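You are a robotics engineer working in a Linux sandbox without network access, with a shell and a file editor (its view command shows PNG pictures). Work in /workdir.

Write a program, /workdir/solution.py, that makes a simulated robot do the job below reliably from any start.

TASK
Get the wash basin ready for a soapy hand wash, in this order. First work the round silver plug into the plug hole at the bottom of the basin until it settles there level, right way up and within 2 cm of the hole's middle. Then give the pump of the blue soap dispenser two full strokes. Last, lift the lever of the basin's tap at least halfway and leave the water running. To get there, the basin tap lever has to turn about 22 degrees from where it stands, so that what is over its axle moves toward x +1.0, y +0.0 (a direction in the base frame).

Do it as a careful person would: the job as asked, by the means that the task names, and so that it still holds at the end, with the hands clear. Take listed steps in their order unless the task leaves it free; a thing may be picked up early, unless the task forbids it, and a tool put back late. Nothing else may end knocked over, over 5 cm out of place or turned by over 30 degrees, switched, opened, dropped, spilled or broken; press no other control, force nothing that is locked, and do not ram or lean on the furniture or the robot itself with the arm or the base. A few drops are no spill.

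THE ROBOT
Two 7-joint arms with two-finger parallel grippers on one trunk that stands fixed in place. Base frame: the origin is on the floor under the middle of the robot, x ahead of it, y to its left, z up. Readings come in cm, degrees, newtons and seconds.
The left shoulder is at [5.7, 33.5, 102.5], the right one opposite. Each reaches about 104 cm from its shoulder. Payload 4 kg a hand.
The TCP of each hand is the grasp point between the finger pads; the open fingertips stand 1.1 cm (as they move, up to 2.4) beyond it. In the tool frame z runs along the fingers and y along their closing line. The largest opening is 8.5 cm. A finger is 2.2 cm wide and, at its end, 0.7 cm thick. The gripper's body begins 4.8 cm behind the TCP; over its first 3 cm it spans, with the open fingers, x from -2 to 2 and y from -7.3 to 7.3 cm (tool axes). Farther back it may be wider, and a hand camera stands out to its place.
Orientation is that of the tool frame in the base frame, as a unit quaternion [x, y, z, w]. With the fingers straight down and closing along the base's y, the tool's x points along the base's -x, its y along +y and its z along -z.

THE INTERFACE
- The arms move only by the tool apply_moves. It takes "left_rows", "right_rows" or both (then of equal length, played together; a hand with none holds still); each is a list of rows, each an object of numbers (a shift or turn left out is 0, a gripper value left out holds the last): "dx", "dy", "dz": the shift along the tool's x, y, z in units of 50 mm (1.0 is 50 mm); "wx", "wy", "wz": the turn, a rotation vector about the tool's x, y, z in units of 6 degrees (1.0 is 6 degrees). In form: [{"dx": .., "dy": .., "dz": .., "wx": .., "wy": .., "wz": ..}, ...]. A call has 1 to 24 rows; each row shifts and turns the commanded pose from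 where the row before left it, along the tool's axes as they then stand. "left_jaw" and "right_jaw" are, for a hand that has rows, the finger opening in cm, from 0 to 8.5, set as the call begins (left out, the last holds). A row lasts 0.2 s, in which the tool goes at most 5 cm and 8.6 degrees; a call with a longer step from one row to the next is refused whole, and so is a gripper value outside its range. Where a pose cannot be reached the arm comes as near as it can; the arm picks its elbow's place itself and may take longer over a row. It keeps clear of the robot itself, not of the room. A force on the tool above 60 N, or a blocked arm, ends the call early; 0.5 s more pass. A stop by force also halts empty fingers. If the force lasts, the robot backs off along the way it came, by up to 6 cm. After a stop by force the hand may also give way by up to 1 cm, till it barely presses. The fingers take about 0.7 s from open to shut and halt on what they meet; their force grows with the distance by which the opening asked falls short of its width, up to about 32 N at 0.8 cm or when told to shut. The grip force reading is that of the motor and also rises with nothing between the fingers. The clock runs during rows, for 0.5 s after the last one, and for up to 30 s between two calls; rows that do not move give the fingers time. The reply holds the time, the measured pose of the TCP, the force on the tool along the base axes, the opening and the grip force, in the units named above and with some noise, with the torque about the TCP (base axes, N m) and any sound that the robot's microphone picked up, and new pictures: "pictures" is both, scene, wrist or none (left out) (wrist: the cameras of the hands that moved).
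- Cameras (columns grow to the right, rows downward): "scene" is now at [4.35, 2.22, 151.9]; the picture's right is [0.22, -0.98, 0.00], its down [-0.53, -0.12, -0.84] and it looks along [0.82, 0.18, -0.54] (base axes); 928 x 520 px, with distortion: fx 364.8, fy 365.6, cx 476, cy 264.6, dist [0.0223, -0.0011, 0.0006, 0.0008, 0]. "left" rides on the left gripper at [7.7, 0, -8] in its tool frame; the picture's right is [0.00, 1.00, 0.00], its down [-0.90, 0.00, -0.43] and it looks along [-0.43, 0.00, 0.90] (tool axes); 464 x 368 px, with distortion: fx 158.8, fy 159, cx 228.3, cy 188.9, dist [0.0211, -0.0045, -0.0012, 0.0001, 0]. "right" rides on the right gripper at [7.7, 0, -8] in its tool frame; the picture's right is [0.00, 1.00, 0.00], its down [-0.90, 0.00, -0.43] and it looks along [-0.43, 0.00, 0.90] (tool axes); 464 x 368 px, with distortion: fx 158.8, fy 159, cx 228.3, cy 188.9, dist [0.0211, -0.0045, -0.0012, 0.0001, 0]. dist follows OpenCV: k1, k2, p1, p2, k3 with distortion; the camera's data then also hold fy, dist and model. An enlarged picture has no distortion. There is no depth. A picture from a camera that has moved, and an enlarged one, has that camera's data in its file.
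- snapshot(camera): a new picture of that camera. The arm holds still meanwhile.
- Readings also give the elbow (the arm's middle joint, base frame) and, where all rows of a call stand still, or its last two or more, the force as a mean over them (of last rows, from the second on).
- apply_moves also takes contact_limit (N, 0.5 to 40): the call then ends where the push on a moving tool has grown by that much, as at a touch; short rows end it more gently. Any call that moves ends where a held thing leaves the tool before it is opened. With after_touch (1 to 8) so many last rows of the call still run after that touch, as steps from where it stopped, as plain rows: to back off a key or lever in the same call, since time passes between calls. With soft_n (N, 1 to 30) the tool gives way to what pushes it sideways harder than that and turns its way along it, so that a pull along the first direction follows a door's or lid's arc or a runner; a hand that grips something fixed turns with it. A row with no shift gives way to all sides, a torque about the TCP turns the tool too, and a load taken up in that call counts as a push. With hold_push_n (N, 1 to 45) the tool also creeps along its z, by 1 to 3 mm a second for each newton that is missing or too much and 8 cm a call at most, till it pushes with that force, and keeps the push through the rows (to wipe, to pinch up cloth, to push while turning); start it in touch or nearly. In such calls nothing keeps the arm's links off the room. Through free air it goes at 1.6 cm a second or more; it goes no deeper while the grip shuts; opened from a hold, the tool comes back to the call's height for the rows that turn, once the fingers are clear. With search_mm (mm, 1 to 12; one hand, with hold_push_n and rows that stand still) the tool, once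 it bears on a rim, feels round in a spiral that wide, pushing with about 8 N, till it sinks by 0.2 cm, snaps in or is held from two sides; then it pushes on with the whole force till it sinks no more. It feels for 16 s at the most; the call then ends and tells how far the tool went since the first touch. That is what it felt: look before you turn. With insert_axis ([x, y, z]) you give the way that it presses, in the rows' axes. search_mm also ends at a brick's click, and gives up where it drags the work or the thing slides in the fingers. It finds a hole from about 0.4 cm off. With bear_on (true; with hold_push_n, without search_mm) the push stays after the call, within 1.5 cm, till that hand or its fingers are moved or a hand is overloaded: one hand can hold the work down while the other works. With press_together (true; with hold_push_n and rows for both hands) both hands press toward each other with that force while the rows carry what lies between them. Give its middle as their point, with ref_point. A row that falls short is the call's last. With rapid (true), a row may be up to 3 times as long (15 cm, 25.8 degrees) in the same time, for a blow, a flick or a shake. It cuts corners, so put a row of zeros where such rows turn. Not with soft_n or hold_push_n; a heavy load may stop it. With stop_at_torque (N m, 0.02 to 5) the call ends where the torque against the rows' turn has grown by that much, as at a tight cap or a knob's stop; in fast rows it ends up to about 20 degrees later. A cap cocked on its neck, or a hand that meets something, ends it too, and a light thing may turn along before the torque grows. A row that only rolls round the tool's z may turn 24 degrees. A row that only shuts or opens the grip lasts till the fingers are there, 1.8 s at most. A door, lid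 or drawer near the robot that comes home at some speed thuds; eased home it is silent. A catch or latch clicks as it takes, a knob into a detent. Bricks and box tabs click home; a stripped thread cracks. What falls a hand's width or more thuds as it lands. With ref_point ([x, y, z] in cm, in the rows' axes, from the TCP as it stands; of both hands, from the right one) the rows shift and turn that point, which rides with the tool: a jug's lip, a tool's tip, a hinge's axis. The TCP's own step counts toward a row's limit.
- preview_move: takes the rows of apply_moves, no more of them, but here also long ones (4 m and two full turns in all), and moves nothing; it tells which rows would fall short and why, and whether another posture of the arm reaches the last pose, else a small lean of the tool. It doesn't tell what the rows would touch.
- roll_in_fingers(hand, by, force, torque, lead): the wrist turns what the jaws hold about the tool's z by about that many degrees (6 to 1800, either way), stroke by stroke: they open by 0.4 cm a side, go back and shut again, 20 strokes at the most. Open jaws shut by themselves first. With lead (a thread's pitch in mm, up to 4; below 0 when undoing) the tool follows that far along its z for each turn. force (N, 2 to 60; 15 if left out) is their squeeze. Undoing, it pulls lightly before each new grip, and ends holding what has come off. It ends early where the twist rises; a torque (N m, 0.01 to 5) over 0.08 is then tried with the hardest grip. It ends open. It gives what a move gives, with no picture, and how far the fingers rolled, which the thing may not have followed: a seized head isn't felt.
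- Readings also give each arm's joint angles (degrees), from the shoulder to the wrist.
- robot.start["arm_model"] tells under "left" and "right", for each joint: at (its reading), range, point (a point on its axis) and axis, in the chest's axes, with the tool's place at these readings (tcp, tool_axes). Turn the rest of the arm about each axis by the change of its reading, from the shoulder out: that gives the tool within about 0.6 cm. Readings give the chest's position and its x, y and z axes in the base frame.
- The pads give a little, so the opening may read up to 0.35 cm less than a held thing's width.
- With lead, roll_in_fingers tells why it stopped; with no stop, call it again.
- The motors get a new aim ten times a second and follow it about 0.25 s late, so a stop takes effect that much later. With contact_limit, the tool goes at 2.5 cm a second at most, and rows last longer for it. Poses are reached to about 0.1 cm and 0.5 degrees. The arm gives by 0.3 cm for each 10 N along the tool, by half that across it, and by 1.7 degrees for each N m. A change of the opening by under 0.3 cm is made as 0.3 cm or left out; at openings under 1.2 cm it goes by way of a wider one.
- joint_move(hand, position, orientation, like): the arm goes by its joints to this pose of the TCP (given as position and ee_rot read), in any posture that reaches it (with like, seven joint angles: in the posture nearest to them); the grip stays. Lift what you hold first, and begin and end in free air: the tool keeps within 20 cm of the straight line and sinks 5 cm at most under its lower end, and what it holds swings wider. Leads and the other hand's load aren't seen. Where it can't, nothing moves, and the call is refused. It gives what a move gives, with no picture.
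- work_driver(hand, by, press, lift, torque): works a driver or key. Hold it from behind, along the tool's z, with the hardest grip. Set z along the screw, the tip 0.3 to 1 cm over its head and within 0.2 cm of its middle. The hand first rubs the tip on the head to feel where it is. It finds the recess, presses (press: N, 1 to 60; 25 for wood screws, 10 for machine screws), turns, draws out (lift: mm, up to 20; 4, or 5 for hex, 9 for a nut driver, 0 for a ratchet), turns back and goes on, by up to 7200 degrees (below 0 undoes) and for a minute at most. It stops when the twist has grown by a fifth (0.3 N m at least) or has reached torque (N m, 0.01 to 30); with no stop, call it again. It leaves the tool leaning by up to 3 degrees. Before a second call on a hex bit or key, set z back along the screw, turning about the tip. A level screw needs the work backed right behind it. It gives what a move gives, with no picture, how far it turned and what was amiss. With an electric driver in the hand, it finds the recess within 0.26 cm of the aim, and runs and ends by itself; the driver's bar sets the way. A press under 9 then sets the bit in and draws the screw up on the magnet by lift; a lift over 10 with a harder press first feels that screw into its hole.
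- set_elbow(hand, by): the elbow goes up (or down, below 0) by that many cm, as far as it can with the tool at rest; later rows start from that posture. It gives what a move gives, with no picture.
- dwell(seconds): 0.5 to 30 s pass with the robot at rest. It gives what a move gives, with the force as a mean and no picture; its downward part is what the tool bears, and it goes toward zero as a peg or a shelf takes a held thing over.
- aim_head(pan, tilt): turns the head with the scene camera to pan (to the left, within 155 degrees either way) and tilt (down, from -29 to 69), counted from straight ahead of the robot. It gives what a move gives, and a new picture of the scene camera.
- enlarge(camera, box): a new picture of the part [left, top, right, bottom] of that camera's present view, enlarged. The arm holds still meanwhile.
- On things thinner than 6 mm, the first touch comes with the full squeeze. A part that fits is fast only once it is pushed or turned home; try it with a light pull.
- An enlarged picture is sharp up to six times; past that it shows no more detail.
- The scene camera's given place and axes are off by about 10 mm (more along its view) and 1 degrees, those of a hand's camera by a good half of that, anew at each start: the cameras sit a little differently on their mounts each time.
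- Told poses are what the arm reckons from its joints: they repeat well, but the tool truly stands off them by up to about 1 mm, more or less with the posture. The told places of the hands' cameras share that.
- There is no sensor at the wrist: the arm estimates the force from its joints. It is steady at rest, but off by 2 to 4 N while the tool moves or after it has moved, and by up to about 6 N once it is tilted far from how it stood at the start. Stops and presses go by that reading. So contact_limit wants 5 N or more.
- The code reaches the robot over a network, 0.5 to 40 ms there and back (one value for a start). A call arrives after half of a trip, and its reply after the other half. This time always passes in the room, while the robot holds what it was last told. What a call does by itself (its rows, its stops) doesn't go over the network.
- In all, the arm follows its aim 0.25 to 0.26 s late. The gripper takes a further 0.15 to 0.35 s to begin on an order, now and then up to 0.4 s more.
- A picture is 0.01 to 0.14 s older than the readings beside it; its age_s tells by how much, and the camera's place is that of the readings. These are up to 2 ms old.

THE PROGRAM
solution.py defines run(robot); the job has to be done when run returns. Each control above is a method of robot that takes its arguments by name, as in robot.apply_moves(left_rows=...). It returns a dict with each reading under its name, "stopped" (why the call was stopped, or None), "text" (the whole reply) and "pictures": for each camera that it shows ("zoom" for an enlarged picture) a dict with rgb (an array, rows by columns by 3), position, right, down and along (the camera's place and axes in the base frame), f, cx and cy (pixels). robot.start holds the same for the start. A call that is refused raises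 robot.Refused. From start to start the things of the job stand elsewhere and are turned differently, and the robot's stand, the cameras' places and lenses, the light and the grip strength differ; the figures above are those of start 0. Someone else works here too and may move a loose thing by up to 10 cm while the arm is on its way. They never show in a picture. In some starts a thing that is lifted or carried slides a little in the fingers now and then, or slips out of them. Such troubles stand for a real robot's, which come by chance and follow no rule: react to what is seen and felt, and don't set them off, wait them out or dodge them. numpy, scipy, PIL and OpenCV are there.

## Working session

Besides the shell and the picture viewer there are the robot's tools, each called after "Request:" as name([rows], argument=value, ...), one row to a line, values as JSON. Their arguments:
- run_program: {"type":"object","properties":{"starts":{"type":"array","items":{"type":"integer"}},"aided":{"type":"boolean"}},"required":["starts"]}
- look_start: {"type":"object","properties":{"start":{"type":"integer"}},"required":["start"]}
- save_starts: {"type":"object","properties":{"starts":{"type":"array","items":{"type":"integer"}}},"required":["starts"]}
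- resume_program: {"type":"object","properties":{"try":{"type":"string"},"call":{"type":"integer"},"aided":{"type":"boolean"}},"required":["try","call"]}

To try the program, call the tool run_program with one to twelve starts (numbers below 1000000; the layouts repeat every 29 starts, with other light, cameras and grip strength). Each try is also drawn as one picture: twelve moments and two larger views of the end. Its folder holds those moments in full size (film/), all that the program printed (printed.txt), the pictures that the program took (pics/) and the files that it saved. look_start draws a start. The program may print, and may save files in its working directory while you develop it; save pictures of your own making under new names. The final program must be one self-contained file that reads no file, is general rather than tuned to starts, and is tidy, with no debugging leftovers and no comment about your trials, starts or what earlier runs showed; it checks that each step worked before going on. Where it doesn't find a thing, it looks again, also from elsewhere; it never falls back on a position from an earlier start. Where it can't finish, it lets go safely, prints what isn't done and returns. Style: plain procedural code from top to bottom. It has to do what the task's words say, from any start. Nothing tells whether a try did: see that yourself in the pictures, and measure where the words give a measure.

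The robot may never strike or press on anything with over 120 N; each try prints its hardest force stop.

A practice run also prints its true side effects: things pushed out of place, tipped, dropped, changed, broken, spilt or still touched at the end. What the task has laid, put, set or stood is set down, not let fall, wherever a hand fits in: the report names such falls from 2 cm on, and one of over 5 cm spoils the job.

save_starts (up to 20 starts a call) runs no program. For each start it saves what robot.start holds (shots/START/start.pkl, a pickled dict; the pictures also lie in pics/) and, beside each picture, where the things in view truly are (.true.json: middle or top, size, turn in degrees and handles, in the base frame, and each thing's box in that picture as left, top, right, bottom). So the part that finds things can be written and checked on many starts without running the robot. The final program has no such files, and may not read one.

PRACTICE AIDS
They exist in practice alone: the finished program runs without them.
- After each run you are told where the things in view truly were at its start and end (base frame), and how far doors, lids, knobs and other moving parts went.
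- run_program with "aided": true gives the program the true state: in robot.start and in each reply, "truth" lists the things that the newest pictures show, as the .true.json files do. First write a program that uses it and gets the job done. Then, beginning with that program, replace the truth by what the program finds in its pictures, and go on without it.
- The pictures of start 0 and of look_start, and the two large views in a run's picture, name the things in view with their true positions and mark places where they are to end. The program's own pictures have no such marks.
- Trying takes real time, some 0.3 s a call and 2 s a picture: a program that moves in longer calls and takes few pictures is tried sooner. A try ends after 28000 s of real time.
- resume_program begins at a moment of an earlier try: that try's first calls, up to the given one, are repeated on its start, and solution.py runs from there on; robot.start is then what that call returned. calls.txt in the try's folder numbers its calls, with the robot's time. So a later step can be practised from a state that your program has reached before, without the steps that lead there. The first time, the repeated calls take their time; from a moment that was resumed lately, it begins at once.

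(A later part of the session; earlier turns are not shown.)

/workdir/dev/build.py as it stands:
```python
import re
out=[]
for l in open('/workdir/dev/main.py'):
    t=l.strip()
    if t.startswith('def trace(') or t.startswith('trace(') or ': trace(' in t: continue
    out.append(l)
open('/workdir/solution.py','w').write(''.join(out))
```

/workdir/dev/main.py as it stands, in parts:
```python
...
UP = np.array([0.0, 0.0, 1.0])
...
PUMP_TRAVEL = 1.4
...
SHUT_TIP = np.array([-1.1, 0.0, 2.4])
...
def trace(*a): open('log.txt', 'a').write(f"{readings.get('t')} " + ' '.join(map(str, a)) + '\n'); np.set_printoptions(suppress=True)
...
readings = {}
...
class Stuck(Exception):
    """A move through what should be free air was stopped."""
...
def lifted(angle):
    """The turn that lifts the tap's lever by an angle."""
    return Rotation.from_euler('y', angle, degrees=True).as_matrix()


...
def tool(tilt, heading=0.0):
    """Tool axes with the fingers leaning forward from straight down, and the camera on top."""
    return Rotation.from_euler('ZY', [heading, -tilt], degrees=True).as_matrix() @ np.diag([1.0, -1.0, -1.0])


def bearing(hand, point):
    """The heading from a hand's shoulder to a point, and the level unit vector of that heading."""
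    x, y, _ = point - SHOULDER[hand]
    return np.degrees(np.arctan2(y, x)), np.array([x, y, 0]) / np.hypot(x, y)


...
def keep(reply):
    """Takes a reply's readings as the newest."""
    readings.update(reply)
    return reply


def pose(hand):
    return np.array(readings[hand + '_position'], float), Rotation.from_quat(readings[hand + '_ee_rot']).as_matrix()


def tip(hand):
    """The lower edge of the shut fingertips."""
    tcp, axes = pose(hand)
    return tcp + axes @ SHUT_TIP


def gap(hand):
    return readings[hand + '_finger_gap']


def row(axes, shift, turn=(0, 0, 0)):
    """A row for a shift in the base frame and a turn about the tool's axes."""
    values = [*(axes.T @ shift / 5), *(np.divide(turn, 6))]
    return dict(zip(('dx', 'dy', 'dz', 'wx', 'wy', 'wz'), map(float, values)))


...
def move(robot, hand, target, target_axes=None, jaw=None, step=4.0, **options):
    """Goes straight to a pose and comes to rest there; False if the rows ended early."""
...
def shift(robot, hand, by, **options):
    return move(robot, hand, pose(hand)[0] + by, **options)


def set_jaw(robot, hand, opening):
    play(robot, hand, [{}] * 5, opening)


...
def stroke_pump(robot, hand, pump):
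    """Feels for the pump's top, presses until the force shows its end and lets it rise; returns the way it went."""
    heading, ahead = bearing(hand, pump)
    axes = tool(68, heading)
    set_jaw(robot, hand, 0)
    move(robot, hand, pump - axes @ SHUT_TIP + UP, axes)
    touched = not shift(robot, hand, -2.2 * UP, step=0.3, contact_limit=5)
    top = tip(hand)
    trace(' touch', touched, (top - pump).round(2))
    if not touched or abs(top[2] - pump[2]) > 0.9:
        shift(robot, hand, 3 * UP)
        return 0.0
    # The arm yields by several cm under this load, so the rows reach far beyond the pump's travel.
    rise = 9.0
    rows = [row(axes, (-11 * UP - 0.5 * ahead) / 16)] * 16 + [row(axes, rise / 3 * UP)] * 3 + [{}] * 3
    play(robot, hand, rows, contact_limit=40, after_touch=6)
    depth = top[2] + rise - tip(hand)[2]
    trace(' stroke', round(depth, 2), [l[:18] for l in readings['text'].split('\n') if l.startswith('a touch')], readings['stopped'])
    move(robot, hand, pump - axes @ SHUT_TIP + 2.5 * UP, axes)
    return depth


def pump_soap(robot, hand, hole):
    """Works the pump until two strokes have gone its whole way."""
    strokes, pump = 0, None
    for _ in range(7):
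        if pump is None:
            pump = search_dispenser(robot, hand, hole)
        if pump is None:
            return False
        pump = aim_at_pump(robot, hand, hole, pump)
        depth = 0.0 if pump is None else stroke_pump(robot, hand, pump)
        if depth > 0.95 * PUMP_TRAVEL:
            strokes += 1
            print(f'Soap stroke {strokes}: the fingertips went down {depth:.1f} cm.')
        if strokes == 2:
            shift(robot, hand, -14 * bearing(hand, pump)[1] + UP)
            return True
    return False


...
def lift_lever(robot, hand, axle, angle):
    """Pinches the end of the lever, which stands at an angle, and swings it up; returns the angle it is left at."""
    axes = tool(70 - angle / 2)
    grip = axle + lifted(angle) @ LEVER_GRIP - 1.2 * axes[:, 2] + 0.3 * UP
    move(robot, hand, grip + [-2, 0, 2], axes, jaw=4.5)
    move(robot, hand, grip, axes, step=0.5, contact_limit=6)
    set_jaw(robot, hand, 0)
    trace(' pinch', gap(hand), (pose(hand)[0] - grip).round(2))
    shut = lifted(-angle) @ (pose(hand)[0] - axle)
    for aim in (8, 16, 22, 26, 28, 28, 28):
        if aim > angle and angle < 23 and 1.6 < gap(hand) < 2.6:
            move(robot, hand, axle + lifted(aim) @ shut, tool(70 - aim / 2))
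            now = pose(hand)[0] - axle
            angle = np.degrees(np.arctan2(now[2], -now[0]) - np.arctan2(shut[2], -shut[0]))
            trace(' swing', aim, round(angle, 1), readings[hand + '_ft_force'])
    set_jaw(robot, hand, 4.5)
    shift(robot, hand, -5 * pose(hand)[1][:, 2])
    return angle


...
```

View /workdir/runs/035_start24/film.png

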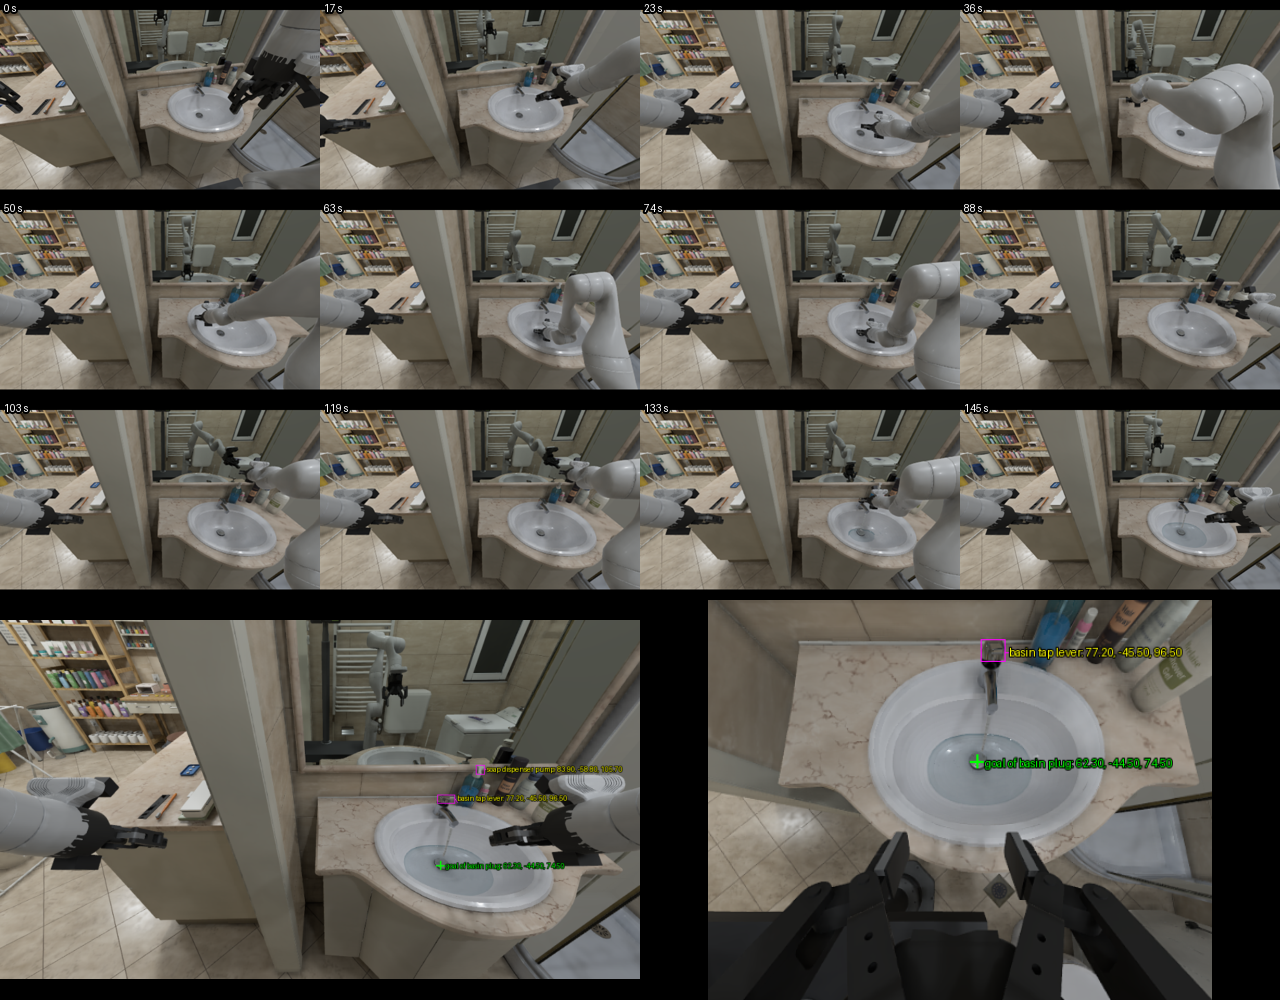

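```bash
cd /workdir && for r in 006_start4 007_start4 008_start4; do echo == $r; grep -i -n "slid\|pump\|stroke\|touch" runs/$r/printed.txt | cut -c1-260 | head -14; done; echo; sed -n 1,60p dev/e6.py | cut -c1-200
```

```text
== 006_start4
29:   truth [('soap dispenser pump', [98.9, -15.2, 105.7], None, -0.0), ('soap dispenser', [99.8, -15.7, 95.6], 0, None)]
31:   truth [('soap dispenser pump', [98.9, -15.2, 105.7], None, -0.0), ('soap dispenser', [99.8, -15.7, 95.6], 0, None)]
33:   truth [('soap dispenser pump', [98.9, -15.2, 105.7], None, -0.0), ('soap dispenser', [99.8, -15.7, 95.6], 0, None)]
35:   truth [('soap dispenser pump', [98.9, -15.2, 105.7], None, -0.0), ('soap dispenser', [99.8, -15.7, 95.6], 0, None)]
37:   truth [('soap dispenser pump', [98.9, -15.2, 105.7], None, -0.0), ('soap dispenser', [99.8, -15.7, 95.6], 0, None)]
39:   truth [('soap dispenser pump', [99.0, -15.2, 105.7], None, -0.0), ('soap dispenser', [99.8, -15.7, 95.7], 0, None)]
41:   truth [('soap dispenser pump', [98.9, -15.2, 105.7], None, 0.01), ('soap dispenser', [99.8, -15.7, 95.6], 0, None)]
43:   truth [('soap dispenser pump', [98.9, -15.2, 105.4], None, 0.31), ('soap dispenser', [99.8, -15.7, 95.6], 0, None)]
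45:   truth [('soap dispenser pump', [98.9, -15.2, 105.7], None, -0.0), ('soap dispenser', [99.8, -15.7, 95.7], 0, None)]
47:   truth [('soap dispenser pump', [98.9, -15.2, 105.6], None, 0.15), ('soap dispenser', [99.8, -15.7, 95.7], 0, None)]
49:   truth [('soap dispenser pump', [99.0, -15.2, 105.7], None, -0.0), ('soap dispenser', [99.8, -15.7, 95.7], 0, None)]
51:   truth [('soap dispenser pump', [98.9, -15.2, 105.4], None, 0.32), ('soap dispenser', [99.8, -15.7, 95.6], 0, None)]
53:   truth [('soap dispenser pump', [98.8, -15.2, 105.8], None, -0.0), ('soap dispenser', [99.7, -15.7, 95.7], 0, None)]
55:   truth [('soap dispenser pump', [98.9, -15.2, 105.7], None, -0.0), ('soap dispenser', [99.8, -15.7, 95.7], 0, None)]
== 007_start4
2:   truth [('soap dispenser pump', [98.9, -15.2, 105.7], None, -0.0), ('soap dispenser', [99.8, -15.7, 95.6], 0, None)]
4:   truth [('soap dispenser pump', [98.9, -15.2, 105.7], None, -0.0), ('soap dispenser', [99.8, -15.7, 95.6], 0, None)]
6:   truth [('soap dispenser pump', [98.9, -15.2, 105.7], None, -0.0), ('soap dispenser', [99.8, -15.7, 95.6], 0, None)]
8:   truth [('soap dispenser pump', [98.9, -15.2, 105.7], None, -0.0), ('soap dispenser', [99.8, -15.7, 95.6], 0, None)]
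10:   truth [('soap dispenser pump', [98.9, -15.2, 105.7], None, -0.0), ('soap dispenser', [99.8, -15.7, 95.6], 0, None)]
12:   truth [('soap dispenser pump', [98.9, -15.2, 105.7], None, 0.02), ('soap dispenser', [99.8, -15.7, 95.7], 0, None)]
14:   truth [('soap dispenser pump', [98.9, -15.2, 105.6], None, 0.14), ('soap dispenser', [99.8, -15.7, 95.7], 0, None)]
16:   truth [('soap dispenser pump', [98.9, -15.2, 105.5], None, 0.24), ('soap dispenser', [99.8, -15.7, 95.7], 0, None)]
18:   truth [('soap dispenser pump', [98.9, -15.2, 105.4], None, 0.36), ('soap dispenser', [99.8, -15.7, 95.7], 0, None)]
20:   truth [('soap dispenser pump', [98.9, -15.2, 105.3], None, 0.46), ('soap dispenser', [99.8, -15.7, 95.6], 0, None)]
22:   truth [('soap dispenser pump', [98.9, -15.3, 105.7], None, -0.0), ('soap dispenser', [99.8, -15.7, 95.7], 0, None)]
24:   truth [('soap dispenser pump', [98.9, -15.2, 105.7], None, -0.0), ('soap dispenser', [99.8, -15.7, 95.7], 0, None)]
26:   truth [('soap dispenser pump', [98.9, -15.2, 105.5], None, 0.25), ('soap dispenser', [99.8, -15.7, 95.6], 0, None)]
28:   truth [('soap dispenser pump', [98.9, -15.2, 105.7], None, -0.0), ('soap dispenser', [99.8, -15.7, 95.6], 0, None)]
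== 008_start4
14:   truth [('soap dispenser pump', [99.0, -15.2, 105.7], None, -0.0), ('soap dispenser', [99.8, -15.7, 95.6], 0, None)]

import pickle
DATA = []
SH = {'left': np.array([6, 33, 102.5]), 'right': np.array([6, -33, 102.5])}

def rec(tag, h, r, cam):
    for t in r.get('truth', []): TR[t['name']] = t
    DATA.append(dict(tag=tag, hand=h, pic=r['pictures'][cam], pose=pose(h) if h else None, gap=state[h + '_finger_gap'] if h else None, truth=dict(TR)))
    return r['pictures'][cam]

def zrec(robot, tag, h, pic, X, rad):
    u, v = project(pic, X)
    s = pic['f'] * rad / ((np.array(X) - pic['position']) @ pic['along'])
    Hh, W = pic['rgb'].shape[:2]
    r = robot.enlarge(camera=h or 'scene', box=[int(max(0, u - s)), int(max(0, v - s)), int(min(W, u + s)), int(min(Hh, v + s))])
    return rec(tag, h, r, 'zoom')

def head(h, X):
    d = np.array(X) - SH[h]
    return np.degrees(np.arctan2(d[1], d[0]))

def over(robot, h, H):
    R = tool(42, head(h, H), 180)
    f = R[:, 2] * [1, 1, 0]; f /= np.linalg.norm(f)
    move(robot, h, H - 14 * f + [0, 0, 28], R, jaw=8.5)
    pic = rec('over', h, move(robot, h, H - 8 * f + [0, 0, 16], R, pictures='wrist'), h)
    p, R = pose(h)
    zrec(robot, 'fingers', h, pic, p + R @ [0, 0, 0], 6.5)
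    return pic, f

def body(robot):
    note(robot.start); tr(robot.start)
    jm(robot, 'right', [38, -38, 115], tool(35, 0, 180), [0, -10, 0, 105, 0, 50, 0])
    jm(robot, 'left', [38, 38, 115], tool(35, 0, 180), [0, -10, 0, 105, 0, 50, 0])
    pic = rec('head', None, note(robot.aim_head(pan=0, tilt=38)), 'scene')
    piv = np.array(TR['basin tap lever']['pivot'])
    H = piv + [-16.2, 1, -20.4]
    zrec(robot, 'head_left', None, pic, piv + [-10, 35, -6], 22)
    h = 'left' if H[1] > -25 else 'right'
    pic, f = over(robot, h, H)
    zrec(robot, 'hole', h, pic, H, 7)
    move(robot, h, H + [-8, 8, 24])
    for k in range(3):
        P = np.array(TR['basin plug']['centre']) * [1, 1, 0] + [0, 0, 88]
        for th in range(42, 60):
            R = tool(th, 0, 180)
            if np.linalg.norm(P + [0, 0, 4] - 32 * R[:, 2] - SH[h]) < 70: break
        pic = rec('plug_far', h, move(robot, h, P + [-8, 0, 13], R, jaw=7, pictures='wrist'), h)
        def grasp():
            P = np.array(TR['basin plug']['centre']) * [1, 1, 0] + [0, 0, 88]
            t = np.tan(np.radians(th))
            return P + [0.65 * (t - 1 / t), 0, 0.3] - R @ [-1.1, 0, 1.95]
        pic = rec('plug_near', h, move(robot, h, grasp() + [-2, 0, 4], R, pictures='wrist'), h)
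        zrec(robot, 'plug_zoom', h, pic, TR['basin plug']['centre'], 5)
        G = grasp()
        move(robot, h, G + [0, 0, 2], R)
        move(robot, h, G, R, step=0.5, contact_limit=6)
        r = jaw(robot, h, 0, 4)
        if r[h + '_finger_gap'] > 4: break
        move(robot, h, G + [-2, 0, 4], R, jaw=7)
        rec('lost', h, move(robot, h, G + [-8, 0, 10], R, pictures='wrist'), h)
```

```bash
cd /workdir && for r in 008_start4 011_start2 011_start27 016_start8; do echo == $r; grep -v "^ *truth \[\]" runs/$r/printed.txt | grep -i -B1 -A1 "dispenser pump\|stroke\|a touch" | cut -c1-230 | tail -9; done; sed -n '/def body/,$p' dev/e4.py | cut -c1-180 | head -40; grep -n "stroke\|after_touch" dev/e*.py | cut -c1-200 | head
```

```text
== 008_start4
    73.8 [97.07, -16.24, 116.26] [0.782, 0.051, 0.619, -0.048] F [-1.7, -2.3, -2.2] None ['stops so far: 2']
   truth [('soap dispenser pump', [99.0, -15.2, 105.7], None, -0.0), ('soap dispenser', [99.8, -15.7, 95.6], 0, None)]
== 011_start2
    76.6 [96.86, -30.8, 108.02] [0.792, 0.012, 0.61, -0.009] F [1.7, 1.1, 10.6] stopped in row 24 (right hand): the arm was blocked; the com ['stops so far: 1']
STROKE [-0.06  0.04  0.07] [-0.34  0.13 -3.99]
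77.7 r [ 97.86 -31.01 108.44] err [-0.13 -0.07 -1.28] 1.4 F [-1.3, 1.0, 2.7] gap 0.0 [ 0 52 -2 52  7  9 -5] 
--
    87.3 [96.71, -31.12, 108.1] [0.8, 0.008, 0.6, -0.007] F [2.0, -0.1, 9.9] stopped in row 24 (right hand): the arm was blocked; the com ['stops so far: 2']
STROKE [-0.07 -0.03  0.05] [-0.62 -0.13 -3.96]
89.2 r [ 85.86 -31.25 110.37] err [ 0.06 -0.04 -0.93] 1.4 F [1.2, 0.0, -0.5] gap 8.51 [ 1 34  0 84  5 -4 -5] 
== 011_start27
    71.0 [96.93, -21.91, 107.99] [0.791, 0.048, 0.608, -0.036] F [2.4, -1.2, 10.1] stopped in row 24 (right hand): the arm was blocked; the com ['stops so far: 1']
STROKE [ 0.05 -0.07  0.03] [-0.4   0.06 -3.99]
71.9 r [ 97.91 -21.83 108.31] err [-0.09 -0.01 -1.41] 1.4 F [1.4, 1.8, 1.7] gap 0.0 [  5  53  -4  50  14  10 -11] 
--
    81.5 [96.63, -21.93, 108.06] [0.798, 0.049, 0.599, -0.038] F [4.0, 0.0, 11.0] stopped in row 24 (right hand): the arm was blocked; the com ['stops so far: 2']
STROKE [-0.16 -0.06  0.04] [-0.63  0.03 -3.98]
83.4 r [ 85.88 -23.32 110.32] err [-0.02 -0.03 -0.98] 1.2 F [3.0, -0.3, 1.4] gap 8.47 [  8  35   2  82  11  -4 -12] 
== 016_start8
40 [-0.06 -0.   -0.1 ] depth [ 0.19 -0.06 -1.66] turn 5.7  ['a touch in row 13;']
40 [-0.02  0.08 -0.07] depth [ 0.16 -0.03 -1.61] turn 5.6  ['a touch in row 13;']
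97.1 r [ 98.21 -10.26 111.42] err [-0.05  0.05  0.02] 0.2 F [-2.4, 3.1, 2.9] gap 0.0 [ 11  60 -11  26  13  32  -4] 
24 [-0.02 -0.02 -0.09] depth [ 0.07  0.04 -1.56] turn 3.1  ['a touch in row 9; ']
32 [ 0.04 -0.09 -0.08] depth [ 0.06 -0.02 -1.59] turn 4.4  ['a touch in row 11;']
40 [ 0.06  0.04 -0.1 ] depth [ 0.12 -0.03 -1.55] turn 5.4  ['a touch in row 13;']
40 [ 0.01 -0.06 -0.09] depth [ 0.12  0.03 -1.63] turn 5.9  ['a touch in row 13;']
133.0 r [ 98.31 -10.28 111.49] err [0.05 0.03 0.09] 0.2 F [-1.9, 3.4, 2.2] gap 0.0 [12 60 -8 26  9 32 -3] 
   truth [('soap dispenser pump', [99.0, -9.5, 105.7], None, -0.0), ('soap dispenser', [99.8, -10.0, 95.6], 0, None)]
dev/e4.py:30:    r = note(robot.apply_moves(left_rows=[row(R, [0, 0, -.4])] * 12 + [row(R, [0, 0, 1.2])] * 8, contact_limit=22, after_touch=8, pictures='wrist')); brief(r, 'left'); tr(r, 'plug')
dev/e4.py:42:        r = note(robot.apply_moves(right_rows=[row(R, [-0.04, 0, -.5])] * 18 + [row(R, [0, 0, 1.])] * 4, contact_limit=35, after_touch=4)); brief(r, 'right'); tr(r, 'soap')
dev/e6.py:103:        r = note(robot.apply_moves(right_rows=[row(R, d)] * 20 + [up] * 4, contact_limit=35, after_touch=4)); brief(r, h)
dev/e7.py:17:            r = note(robot.apply_moves(right_rows=[row(R, d)] * 20 + [row(R, -d * 5)] * 4, contact_limit=lim, after_touch=4))
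dev/e9.py:18:            r = note(robot.apply_moves(right_rows=[row(R, d / 16)] * 16 + [row(R, [0, 0, 3.])] * 3 + [{}] * 3, contact_limit=lim, after_touch=6))
```

```bash
cd /workdir && python - <<'EOF'
s=open('dev/main.py').read()
def sub(old,new):
    global s
    assert s.count(old)==1,(s.count(old),old)
    s=s.replace(old,new)
sub('''    for aim in (8, 16, 22, 26, 28, 28, 28):
        if aim > angle and angle < 23 and 1.6 < gap(hand) < 2.6:
            move(robot, hand, axle + lifted(aim) @ shut, tool(70 - aim / 2))
            now = pose(hand)[0] - axle
            angle = np.degrees(np.arctan2(now[2], -now[0]) - np.arctan2(shut[2], -shut[0]))
            trace(' swing', aim, round(angle, 1), readings[hand + '_ft_force'])
''','''    for aim in [aim for aim in (8, 16, 22, 26, 28, 28) if aim > angle]:
        if not 1.6 < gap(hand) < 2.6:
            break
        move(robot, hand, axle + lifted(aim) @ shut, tool(70 - aim / 2))
        now = pose(hand)[0] - axle
        before, angle = angle, np.degrees(np.arctan2(now[2], -now[0]) - np.arctan2(shut[2], -shut[0]))
        trace(' swing', aim, round(angle, 1), readings[hand + '_ft_force'])
        at_its_stop = angle > 16 and angle < before + 2
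        if angle > 20 or at_its_stop:
            break
''')
sub("        if depth > 0.95 * PUMP_TRAVEL:\n","        if 0.95 * PUMP_TRAVEL < depth < 2 * PUMP_TRAVEL:\n")
open('dev/main.py','w').write(s)
EOF
cat > dev/h5.py <<'EOF'


def seat_plug(*a): return True
def open_tap(*a): return True
def stroke_pump(robot, hand, pump):
    heading, ahead = bearing(hand, pump)
    axes = tool(68, heading)
    set_jaw(robot, hand, 0)
    for d in (3.0, 4.5, 6.0, 7.5):
        move(robot, hand, pump - axes @ SHUT_TIP + UP, axes)
        shift(robot, hand, -2.2 * UP, step=0.3, contact_limit=5)
        top = tip(hand)
        n = int(d / 0.75)
        r = keep(robot.apply_moves(right_rows=[row(axes, (-11 * UP - 0.5 * ahead) / 11 * 0.75)] * n, pictures='wrist'))
        print(d, 'depth', round(top[2] - tip(hand)[2], 2), r['right_ft_force'], r['stopped'], [(t['name'], {k: v for k, v in t.items() if 'slid' in k or k in ('at', 'travel', 'value')}, t['centre']) for t in r.get('truth', []) if 'pump' in t['name']])
        robot.apply_moves(right_rows=[row(axes, (d + 1) / 3 * UP)] * 3 + [{}] * 2) if not r['stopped'] else None
        keep(robot.apply_moves(right_rows=[{}] * 2))
        move(robot, hand, pump - axes @ SHUT_TIP + 2.5 * UP, axes)
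    raise Stuck('test over')
EOF
cat dev/main.py dev/h5.py > solution.py
```

```text
(no output)
```

Request:
run_program(starts=[8,24], aided=true)

```text
start 8: the program ran to its end; ended at 95 s after 59 calls; force stops 0; side effects: spilled 8 ml or g; something was spilt; picture: runs/036_start8/film.png
truly, at the start (base frame, cm): basin plug middle [81.4, 47.4, 89.0], turned 143.0 degrees; soap dispenser pump middle [98.9, -9.5, 105.7], slid to -0.0 (shut 0.0, open 1.4); basin tap lever middle [91.6, 4.5, 95.7], turned to -0.0 degrees (shut 0.0, open 28.0)
truly, at the end (base frame, cm): basin plug middle [81.4, 47.4, 89.0], turned 143.0 degrees; soap dispenser pump middle [98.9, -9.5, 105.7], slid to -0.0 (shut 0.0, open 1.4); basin tap lever middle [91.6, 4.5, 95.7], turned to -0.0 degrees (shut 0.0, open 28.0)
truly, parts that move: soap dispenser pump slides from 0 (shut) to 14 (open) mm: -0 at the start, -0 to 12.5 on the way, -0 at the end; basin tap lever turns from 0 (shut) to 28 (open) degrees: -0 at the start, -0 to -0 on the way, -0 at the end; vanity centre door turns from 0 (shut) to 88 (open) degrees: 0 at the start, 0 to 0 on the way, 0 at the end; vanity second door turns from 0 (shut) to 88 (open) degrees: 0 at the start, 0 to 0 on the way, 0 at the end; vanity fourth door turns from 0 (shut) to 88 (open) degrees: 0 at the start, 0 to 0 on the way, 0 at the end; shower gel flip cap turns from 0 (shut) to 130 (open) degrees: -0 at the start, -0 to -0 on the way, -0 at the end; shampoo flip cap turns from 0 (shut) to 130 (open) degrees: -0 at the start, -0 to -0 on the way, -0 at the end; shower wall-side door turns from 0 (shut) to 36 (open) degrees: 31 at the start, 31 to 31 on the way, 31 at the end
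3.0 depth 0.75 [-0.6, 4.0, 20.4] None [('soap dispenser pump', {}, [98.9, -9.5, 105.0])]
4.5 depth 1.32 [-1.4, 4.7, 24.2] None [('soap dispenser pump', {}, [98.9, -9.5, 104.5])]
6.0 depth 0.26 [-4.5, 5.3, 13.2] stopped in row 8 (right hand): the arm was blocked; the commanded pose is now the measured one [('soap dispenser pump', {}, [99.0, -9.6, 105.5])]
7.5 depth 0.22 [-3.0, 4.0, 12.6] stopped in row 10 (right hand): the arm was blocked; the commanded pose is now the measured one [('soap dispenser pump', {}, [99.1, -9.5, 105.6])]
Broke off: test over
Not done: two strokes of the soap pump, opening the tap

start 24: the program ran to its end; ended at 84 s after 54 calls; force stops 0; side effects: spilled 8 ml or g; something was spilt; picture: runs/036_start24/film.png
truly, at the start (base frame, cm): basin plug middle [84.3, -1.7, 89.0], turned 107.0 degrees; soap dispenser pump middle [83.9, -58.8, 105.7], slid to -0.0 (shut 0.0, open 1.4); basin tap lever middle [76.6, -45.5, 95.7], turned to -0.0 degrees (shut 0.0, open 28.0)
truly, at the end (base frame, cm): basin plug middle [84.3, -1.7, 89.0], turned 107.0 degrees; soap dispenser pump middle [84.0, -58.8, 105.7], slid to -0.0 (shut 0.0, open 1.4); basin tap lever middle [76.6, -45.5, 95.7], turned to -0.0 degrees (shut 0.0, open 28.0)
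truly, parts that move: soap dispenser pump slides from 0 (shut) to 14 (open) mm: -0 at the start, -0 to 13.6 on the way, -0 at the end; basin tap lever turns from 0 (shut) to 28 (open) degrees: -0 at the start, -0 to -0 on the way, -0 at the end; vanity centre door turns from 0 (shut) to 88 (open) degrees: 0 at the start, 0 to 0 on the way, 0 at the end; vanity second door turns from 0 (shut) to 88 (open) degrees: 0 at the start, 0 to 0 on the way, 0 at the end; shampoo flip cap turns from 0 (shut) to 130 (open) degrees: -0 at the start, -0 to -0 on the way, -0 at the end; shower gel flip cap turns from 0 (shut) to 130 (open) degrees: -0 at the start, -0 to -0 on the way, -0 at the end
3.0 depth 0.8 [2.2, 0.8, 19.8] None [('soap dispenser pump', {}, [83.9, -58.8, 105.0])]
4.5 depth 1.46 [3.2, 1.1, 28.5] None [('soap dispenser pump', {}, [83.9, -58.8, 104.4])]
6.0 depth 0.38 [-0.7, 1.2, 12.2] stopped in row 8 (right hand): the arm was blocked; the commanded pose is now the measured one [('soap dispenser pump', {}, [84.1, -58.8, 105.5])]
7.5 depth 0.35 [-0.8, 1.2, 12.9] stopped in row 10 (right hand): the arm was blocked; the commanded pose is now the measured one [('soap dispenser pump', {}, [84.1, -58.8, 105.5])]
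Broke off: test over
Not done: two strokes of the soap pump, opening the tap
```

```bash
cd /workdir && cat runs/*/log.txt | grep -o "stroke [0-9.]* \['a touch in row [0-9]*" | awk '{print $NF}' | sort -n | uniq -c | tr '\n' ';'; echo; cat runs/*/log.txt | grep -o " stroke [0-9.]*" | awk '{print $2}' | sort -n | sed -n '1p;$p'; python - <<'EOF'
s=open('dev/main.py').read()
def sub(old,new):
    global s
    assert s.count(old)==1,(s.count(old),old)
    s=s.replace(old,new)
sub("at_its_stop = angle > 16 and angle < before + 2","at_its_stop = aim > 22 and 16 < angle < before + 2")
sub("rows = [row(axes, (-11 * UP - 0.5 * ahead) / 16)] * 16 +","rows = [row(axes, -0.69 * UP - 0.03 * ahead)] * 18 +")
open('dev/main.py','w').write(s)
EOF
python dev/build.py; python - <<'EOF'
import ast,re
src=open('/workdir/solution.py').read()
t=ast.parse(src)
names=[n.name for n in t.body if isinstance(n,(ast.FunctionDef,ast.ClassDef))]
for n in t.body:
    if isinstance(n,ast.Assign):
        for x in ast.walk(n.targets[0]):
            if isinstance(x,ast.Name): names.append(x.id)
print('unused:',[n for n in names if len(re.findall(r'\b'+n+r'\b',src))<2])
print(len(src.splitlines()), max(map(len,src.splitlines())))
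EOF
sed -n '/^def aim_at_pump/,/^# -.* the job/p' solution.py
```

```text
      4 11;      8 12;     28 13;      2 14;
1.57
1.74
unused: []
776 120
def aim_at_pump(robot, hand, hole, pump):
    """Brings the fingertips over the pump's head, looking after every step; returns its place, or None."""
    for back, height in ((14, 3.5), (4, 2.5), (0, 1.5)):
        heading, ahead = bearing(hand, pump)
        axes = tool(68, heading)
        move(robot, hand, pump - axes @ SHUT_TIP - back * ahead + height * UP, axes, jaw=8.5 if back > 10 else 4.5)
        pic = look(robot, hand)
        near = find_dispenser(pic, hole) if back > 10 else pump
        pump = None if near is None else find_pump(look_closely(robot, hand, pic, near - 2 * UP, 6), near, 2.5)
        if pump is None:
            return None
    return pump


def stroke_pump(robot, hand, pump):
    """Feels for the pump's top, presses until the force shows its end and lets it rise; returns the way it went."""
    heading, ahead = bearing(hand, pump)
    axes = tool(68, heading)
    set_jaw(robot, hand, 0)
    move(robot, hand, pump - axes @ SHUT_TIP + UP, axes)
    touched = not shift(robot, hand, -2.2 * UP, step=0.3, contact_limit=5)
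    top = tip(hand)
    if not touched or abs(top[2] - pump[2]) > 0.9:
        shift(robot, hand, 3 * UP)
        return 0.0
    # The arm yields by several cm under this load, so the rows reach far beyond the pump's travel.
    rise = 9.0
    rows = [row(axes, -0.69 * UP - 0.03 * ahead)] * 18 + [row(axes, rise / 3 * UP)] * 3 + [{}] * 3
    play(robot, hand, rows, contact_limit=40, after_touch=6)
    depth = top[2] + rise - tip(hand)[2]
    move(robot, hand, pump - axes @ SHUT_TIP + 2.5 * UP, axes)
    return depth


def pump_soap(robot, hand, hole):
    """Works the pump until two strokes have gone its whole way."""
    strokes, pump = 0, None
    for _ in range(7):
        if pump is None:
            pump = search_dispenser(robot, hand, hole)
        if pump is None:
            return False
        pump = aim_at_pump(robot, hand, hole, pump)
        depth = 0.0 if pump is None else stroke_pump(robot, hand, pump)
        if 0.95 * PUMP_TRAVEL < depth < 2 * PUMP_TRAVEL:
            strokes += 1
            print(f'Soap stroke {strokes}: the fingertips went down {depth:.1f} cm.')
        if strokes == 2:
            shift(robot, hand, -14 * bearing(hand, pump)[1] + UP)
            return True
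    return False


# ---------------------------------------------------------------- the tap

def lift_lever(robot, hand, axle, angle):
    """Pinches the end of the lever, which stands at an angle, and swings it up; returns the angle it is left at."""
    axes = tool(70 - angle / 2)
    grip = axle + lifted(angle) @ LEVER_GRIP - 1.2 * axes[:, 2] + 0.3 * UP
    move(robot, hand, grip + [-2, 0, 2], axes, jaw=4.5)
    move(robot, hand, grip, axes, step=0.5, contact_limit=6)
    set_jaw(robot, hand, 0)
    shut = lifted(-angle) @ (pose(hand)[0] - axle)
    for aim in [aim for aim in (8, 16, 22, 26, 28, 28) if aim > angle]:
        if not 1.6 < gap(hand) < 2.6:
            break
        move(robot, hand, axle + lifted(aim) @ shut, tool(70 - aim / 2))
        now = pose(hand)[0] - axle
        before, angle = angle, np.degrees(np.arctan2(now[2], -now[0]) - np.arctan2(shut[2], -shut[0]))
        at_its_stop = aim > 22 and 16 < angle < before + 2
        if angle > 20 or at_its_stop:
            break
    set_jaw(robot, hand, 4.5)
    shift(robot, hand, -5 * pose(hand)[1][:, 2])
    return angle


def open_tap(robot, hand, hole):
    """Lifts the lever until a look shows it well over halfway up."""
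    axle, found, angle = hole + TAP_AXLE, False, 0
    for attempt in range(6):
        stand = LEVER_GRIP + [-10, 0, 4] + attempt // 2 * np.array([-1, 0, 2])
        move(robot, hand, axle + lifted(angle) @ stand, tool(70 - angle), jaw=8.5)
        pic = look(robot, hand)
        fits = [(*find_lever(pic, axle, 0.5 if found else 2.0, a), a) for a in range(0, 29 if found else 1, 4)]
        seen, score, seen_angle = max(fits, key=lambda fit: fit[1])
        if score > (0.85 if found else 1.0):
            if seen_angle >= 20:
                print(f'The tap lever stands at about {seen_angle} degrees.')
                return True
            axle, found = axle if found else seen, True
            angle = lift_lever(robot, hand, axle, seen_angle)
    return False


# ---------------------------------------------------------------- the job
```

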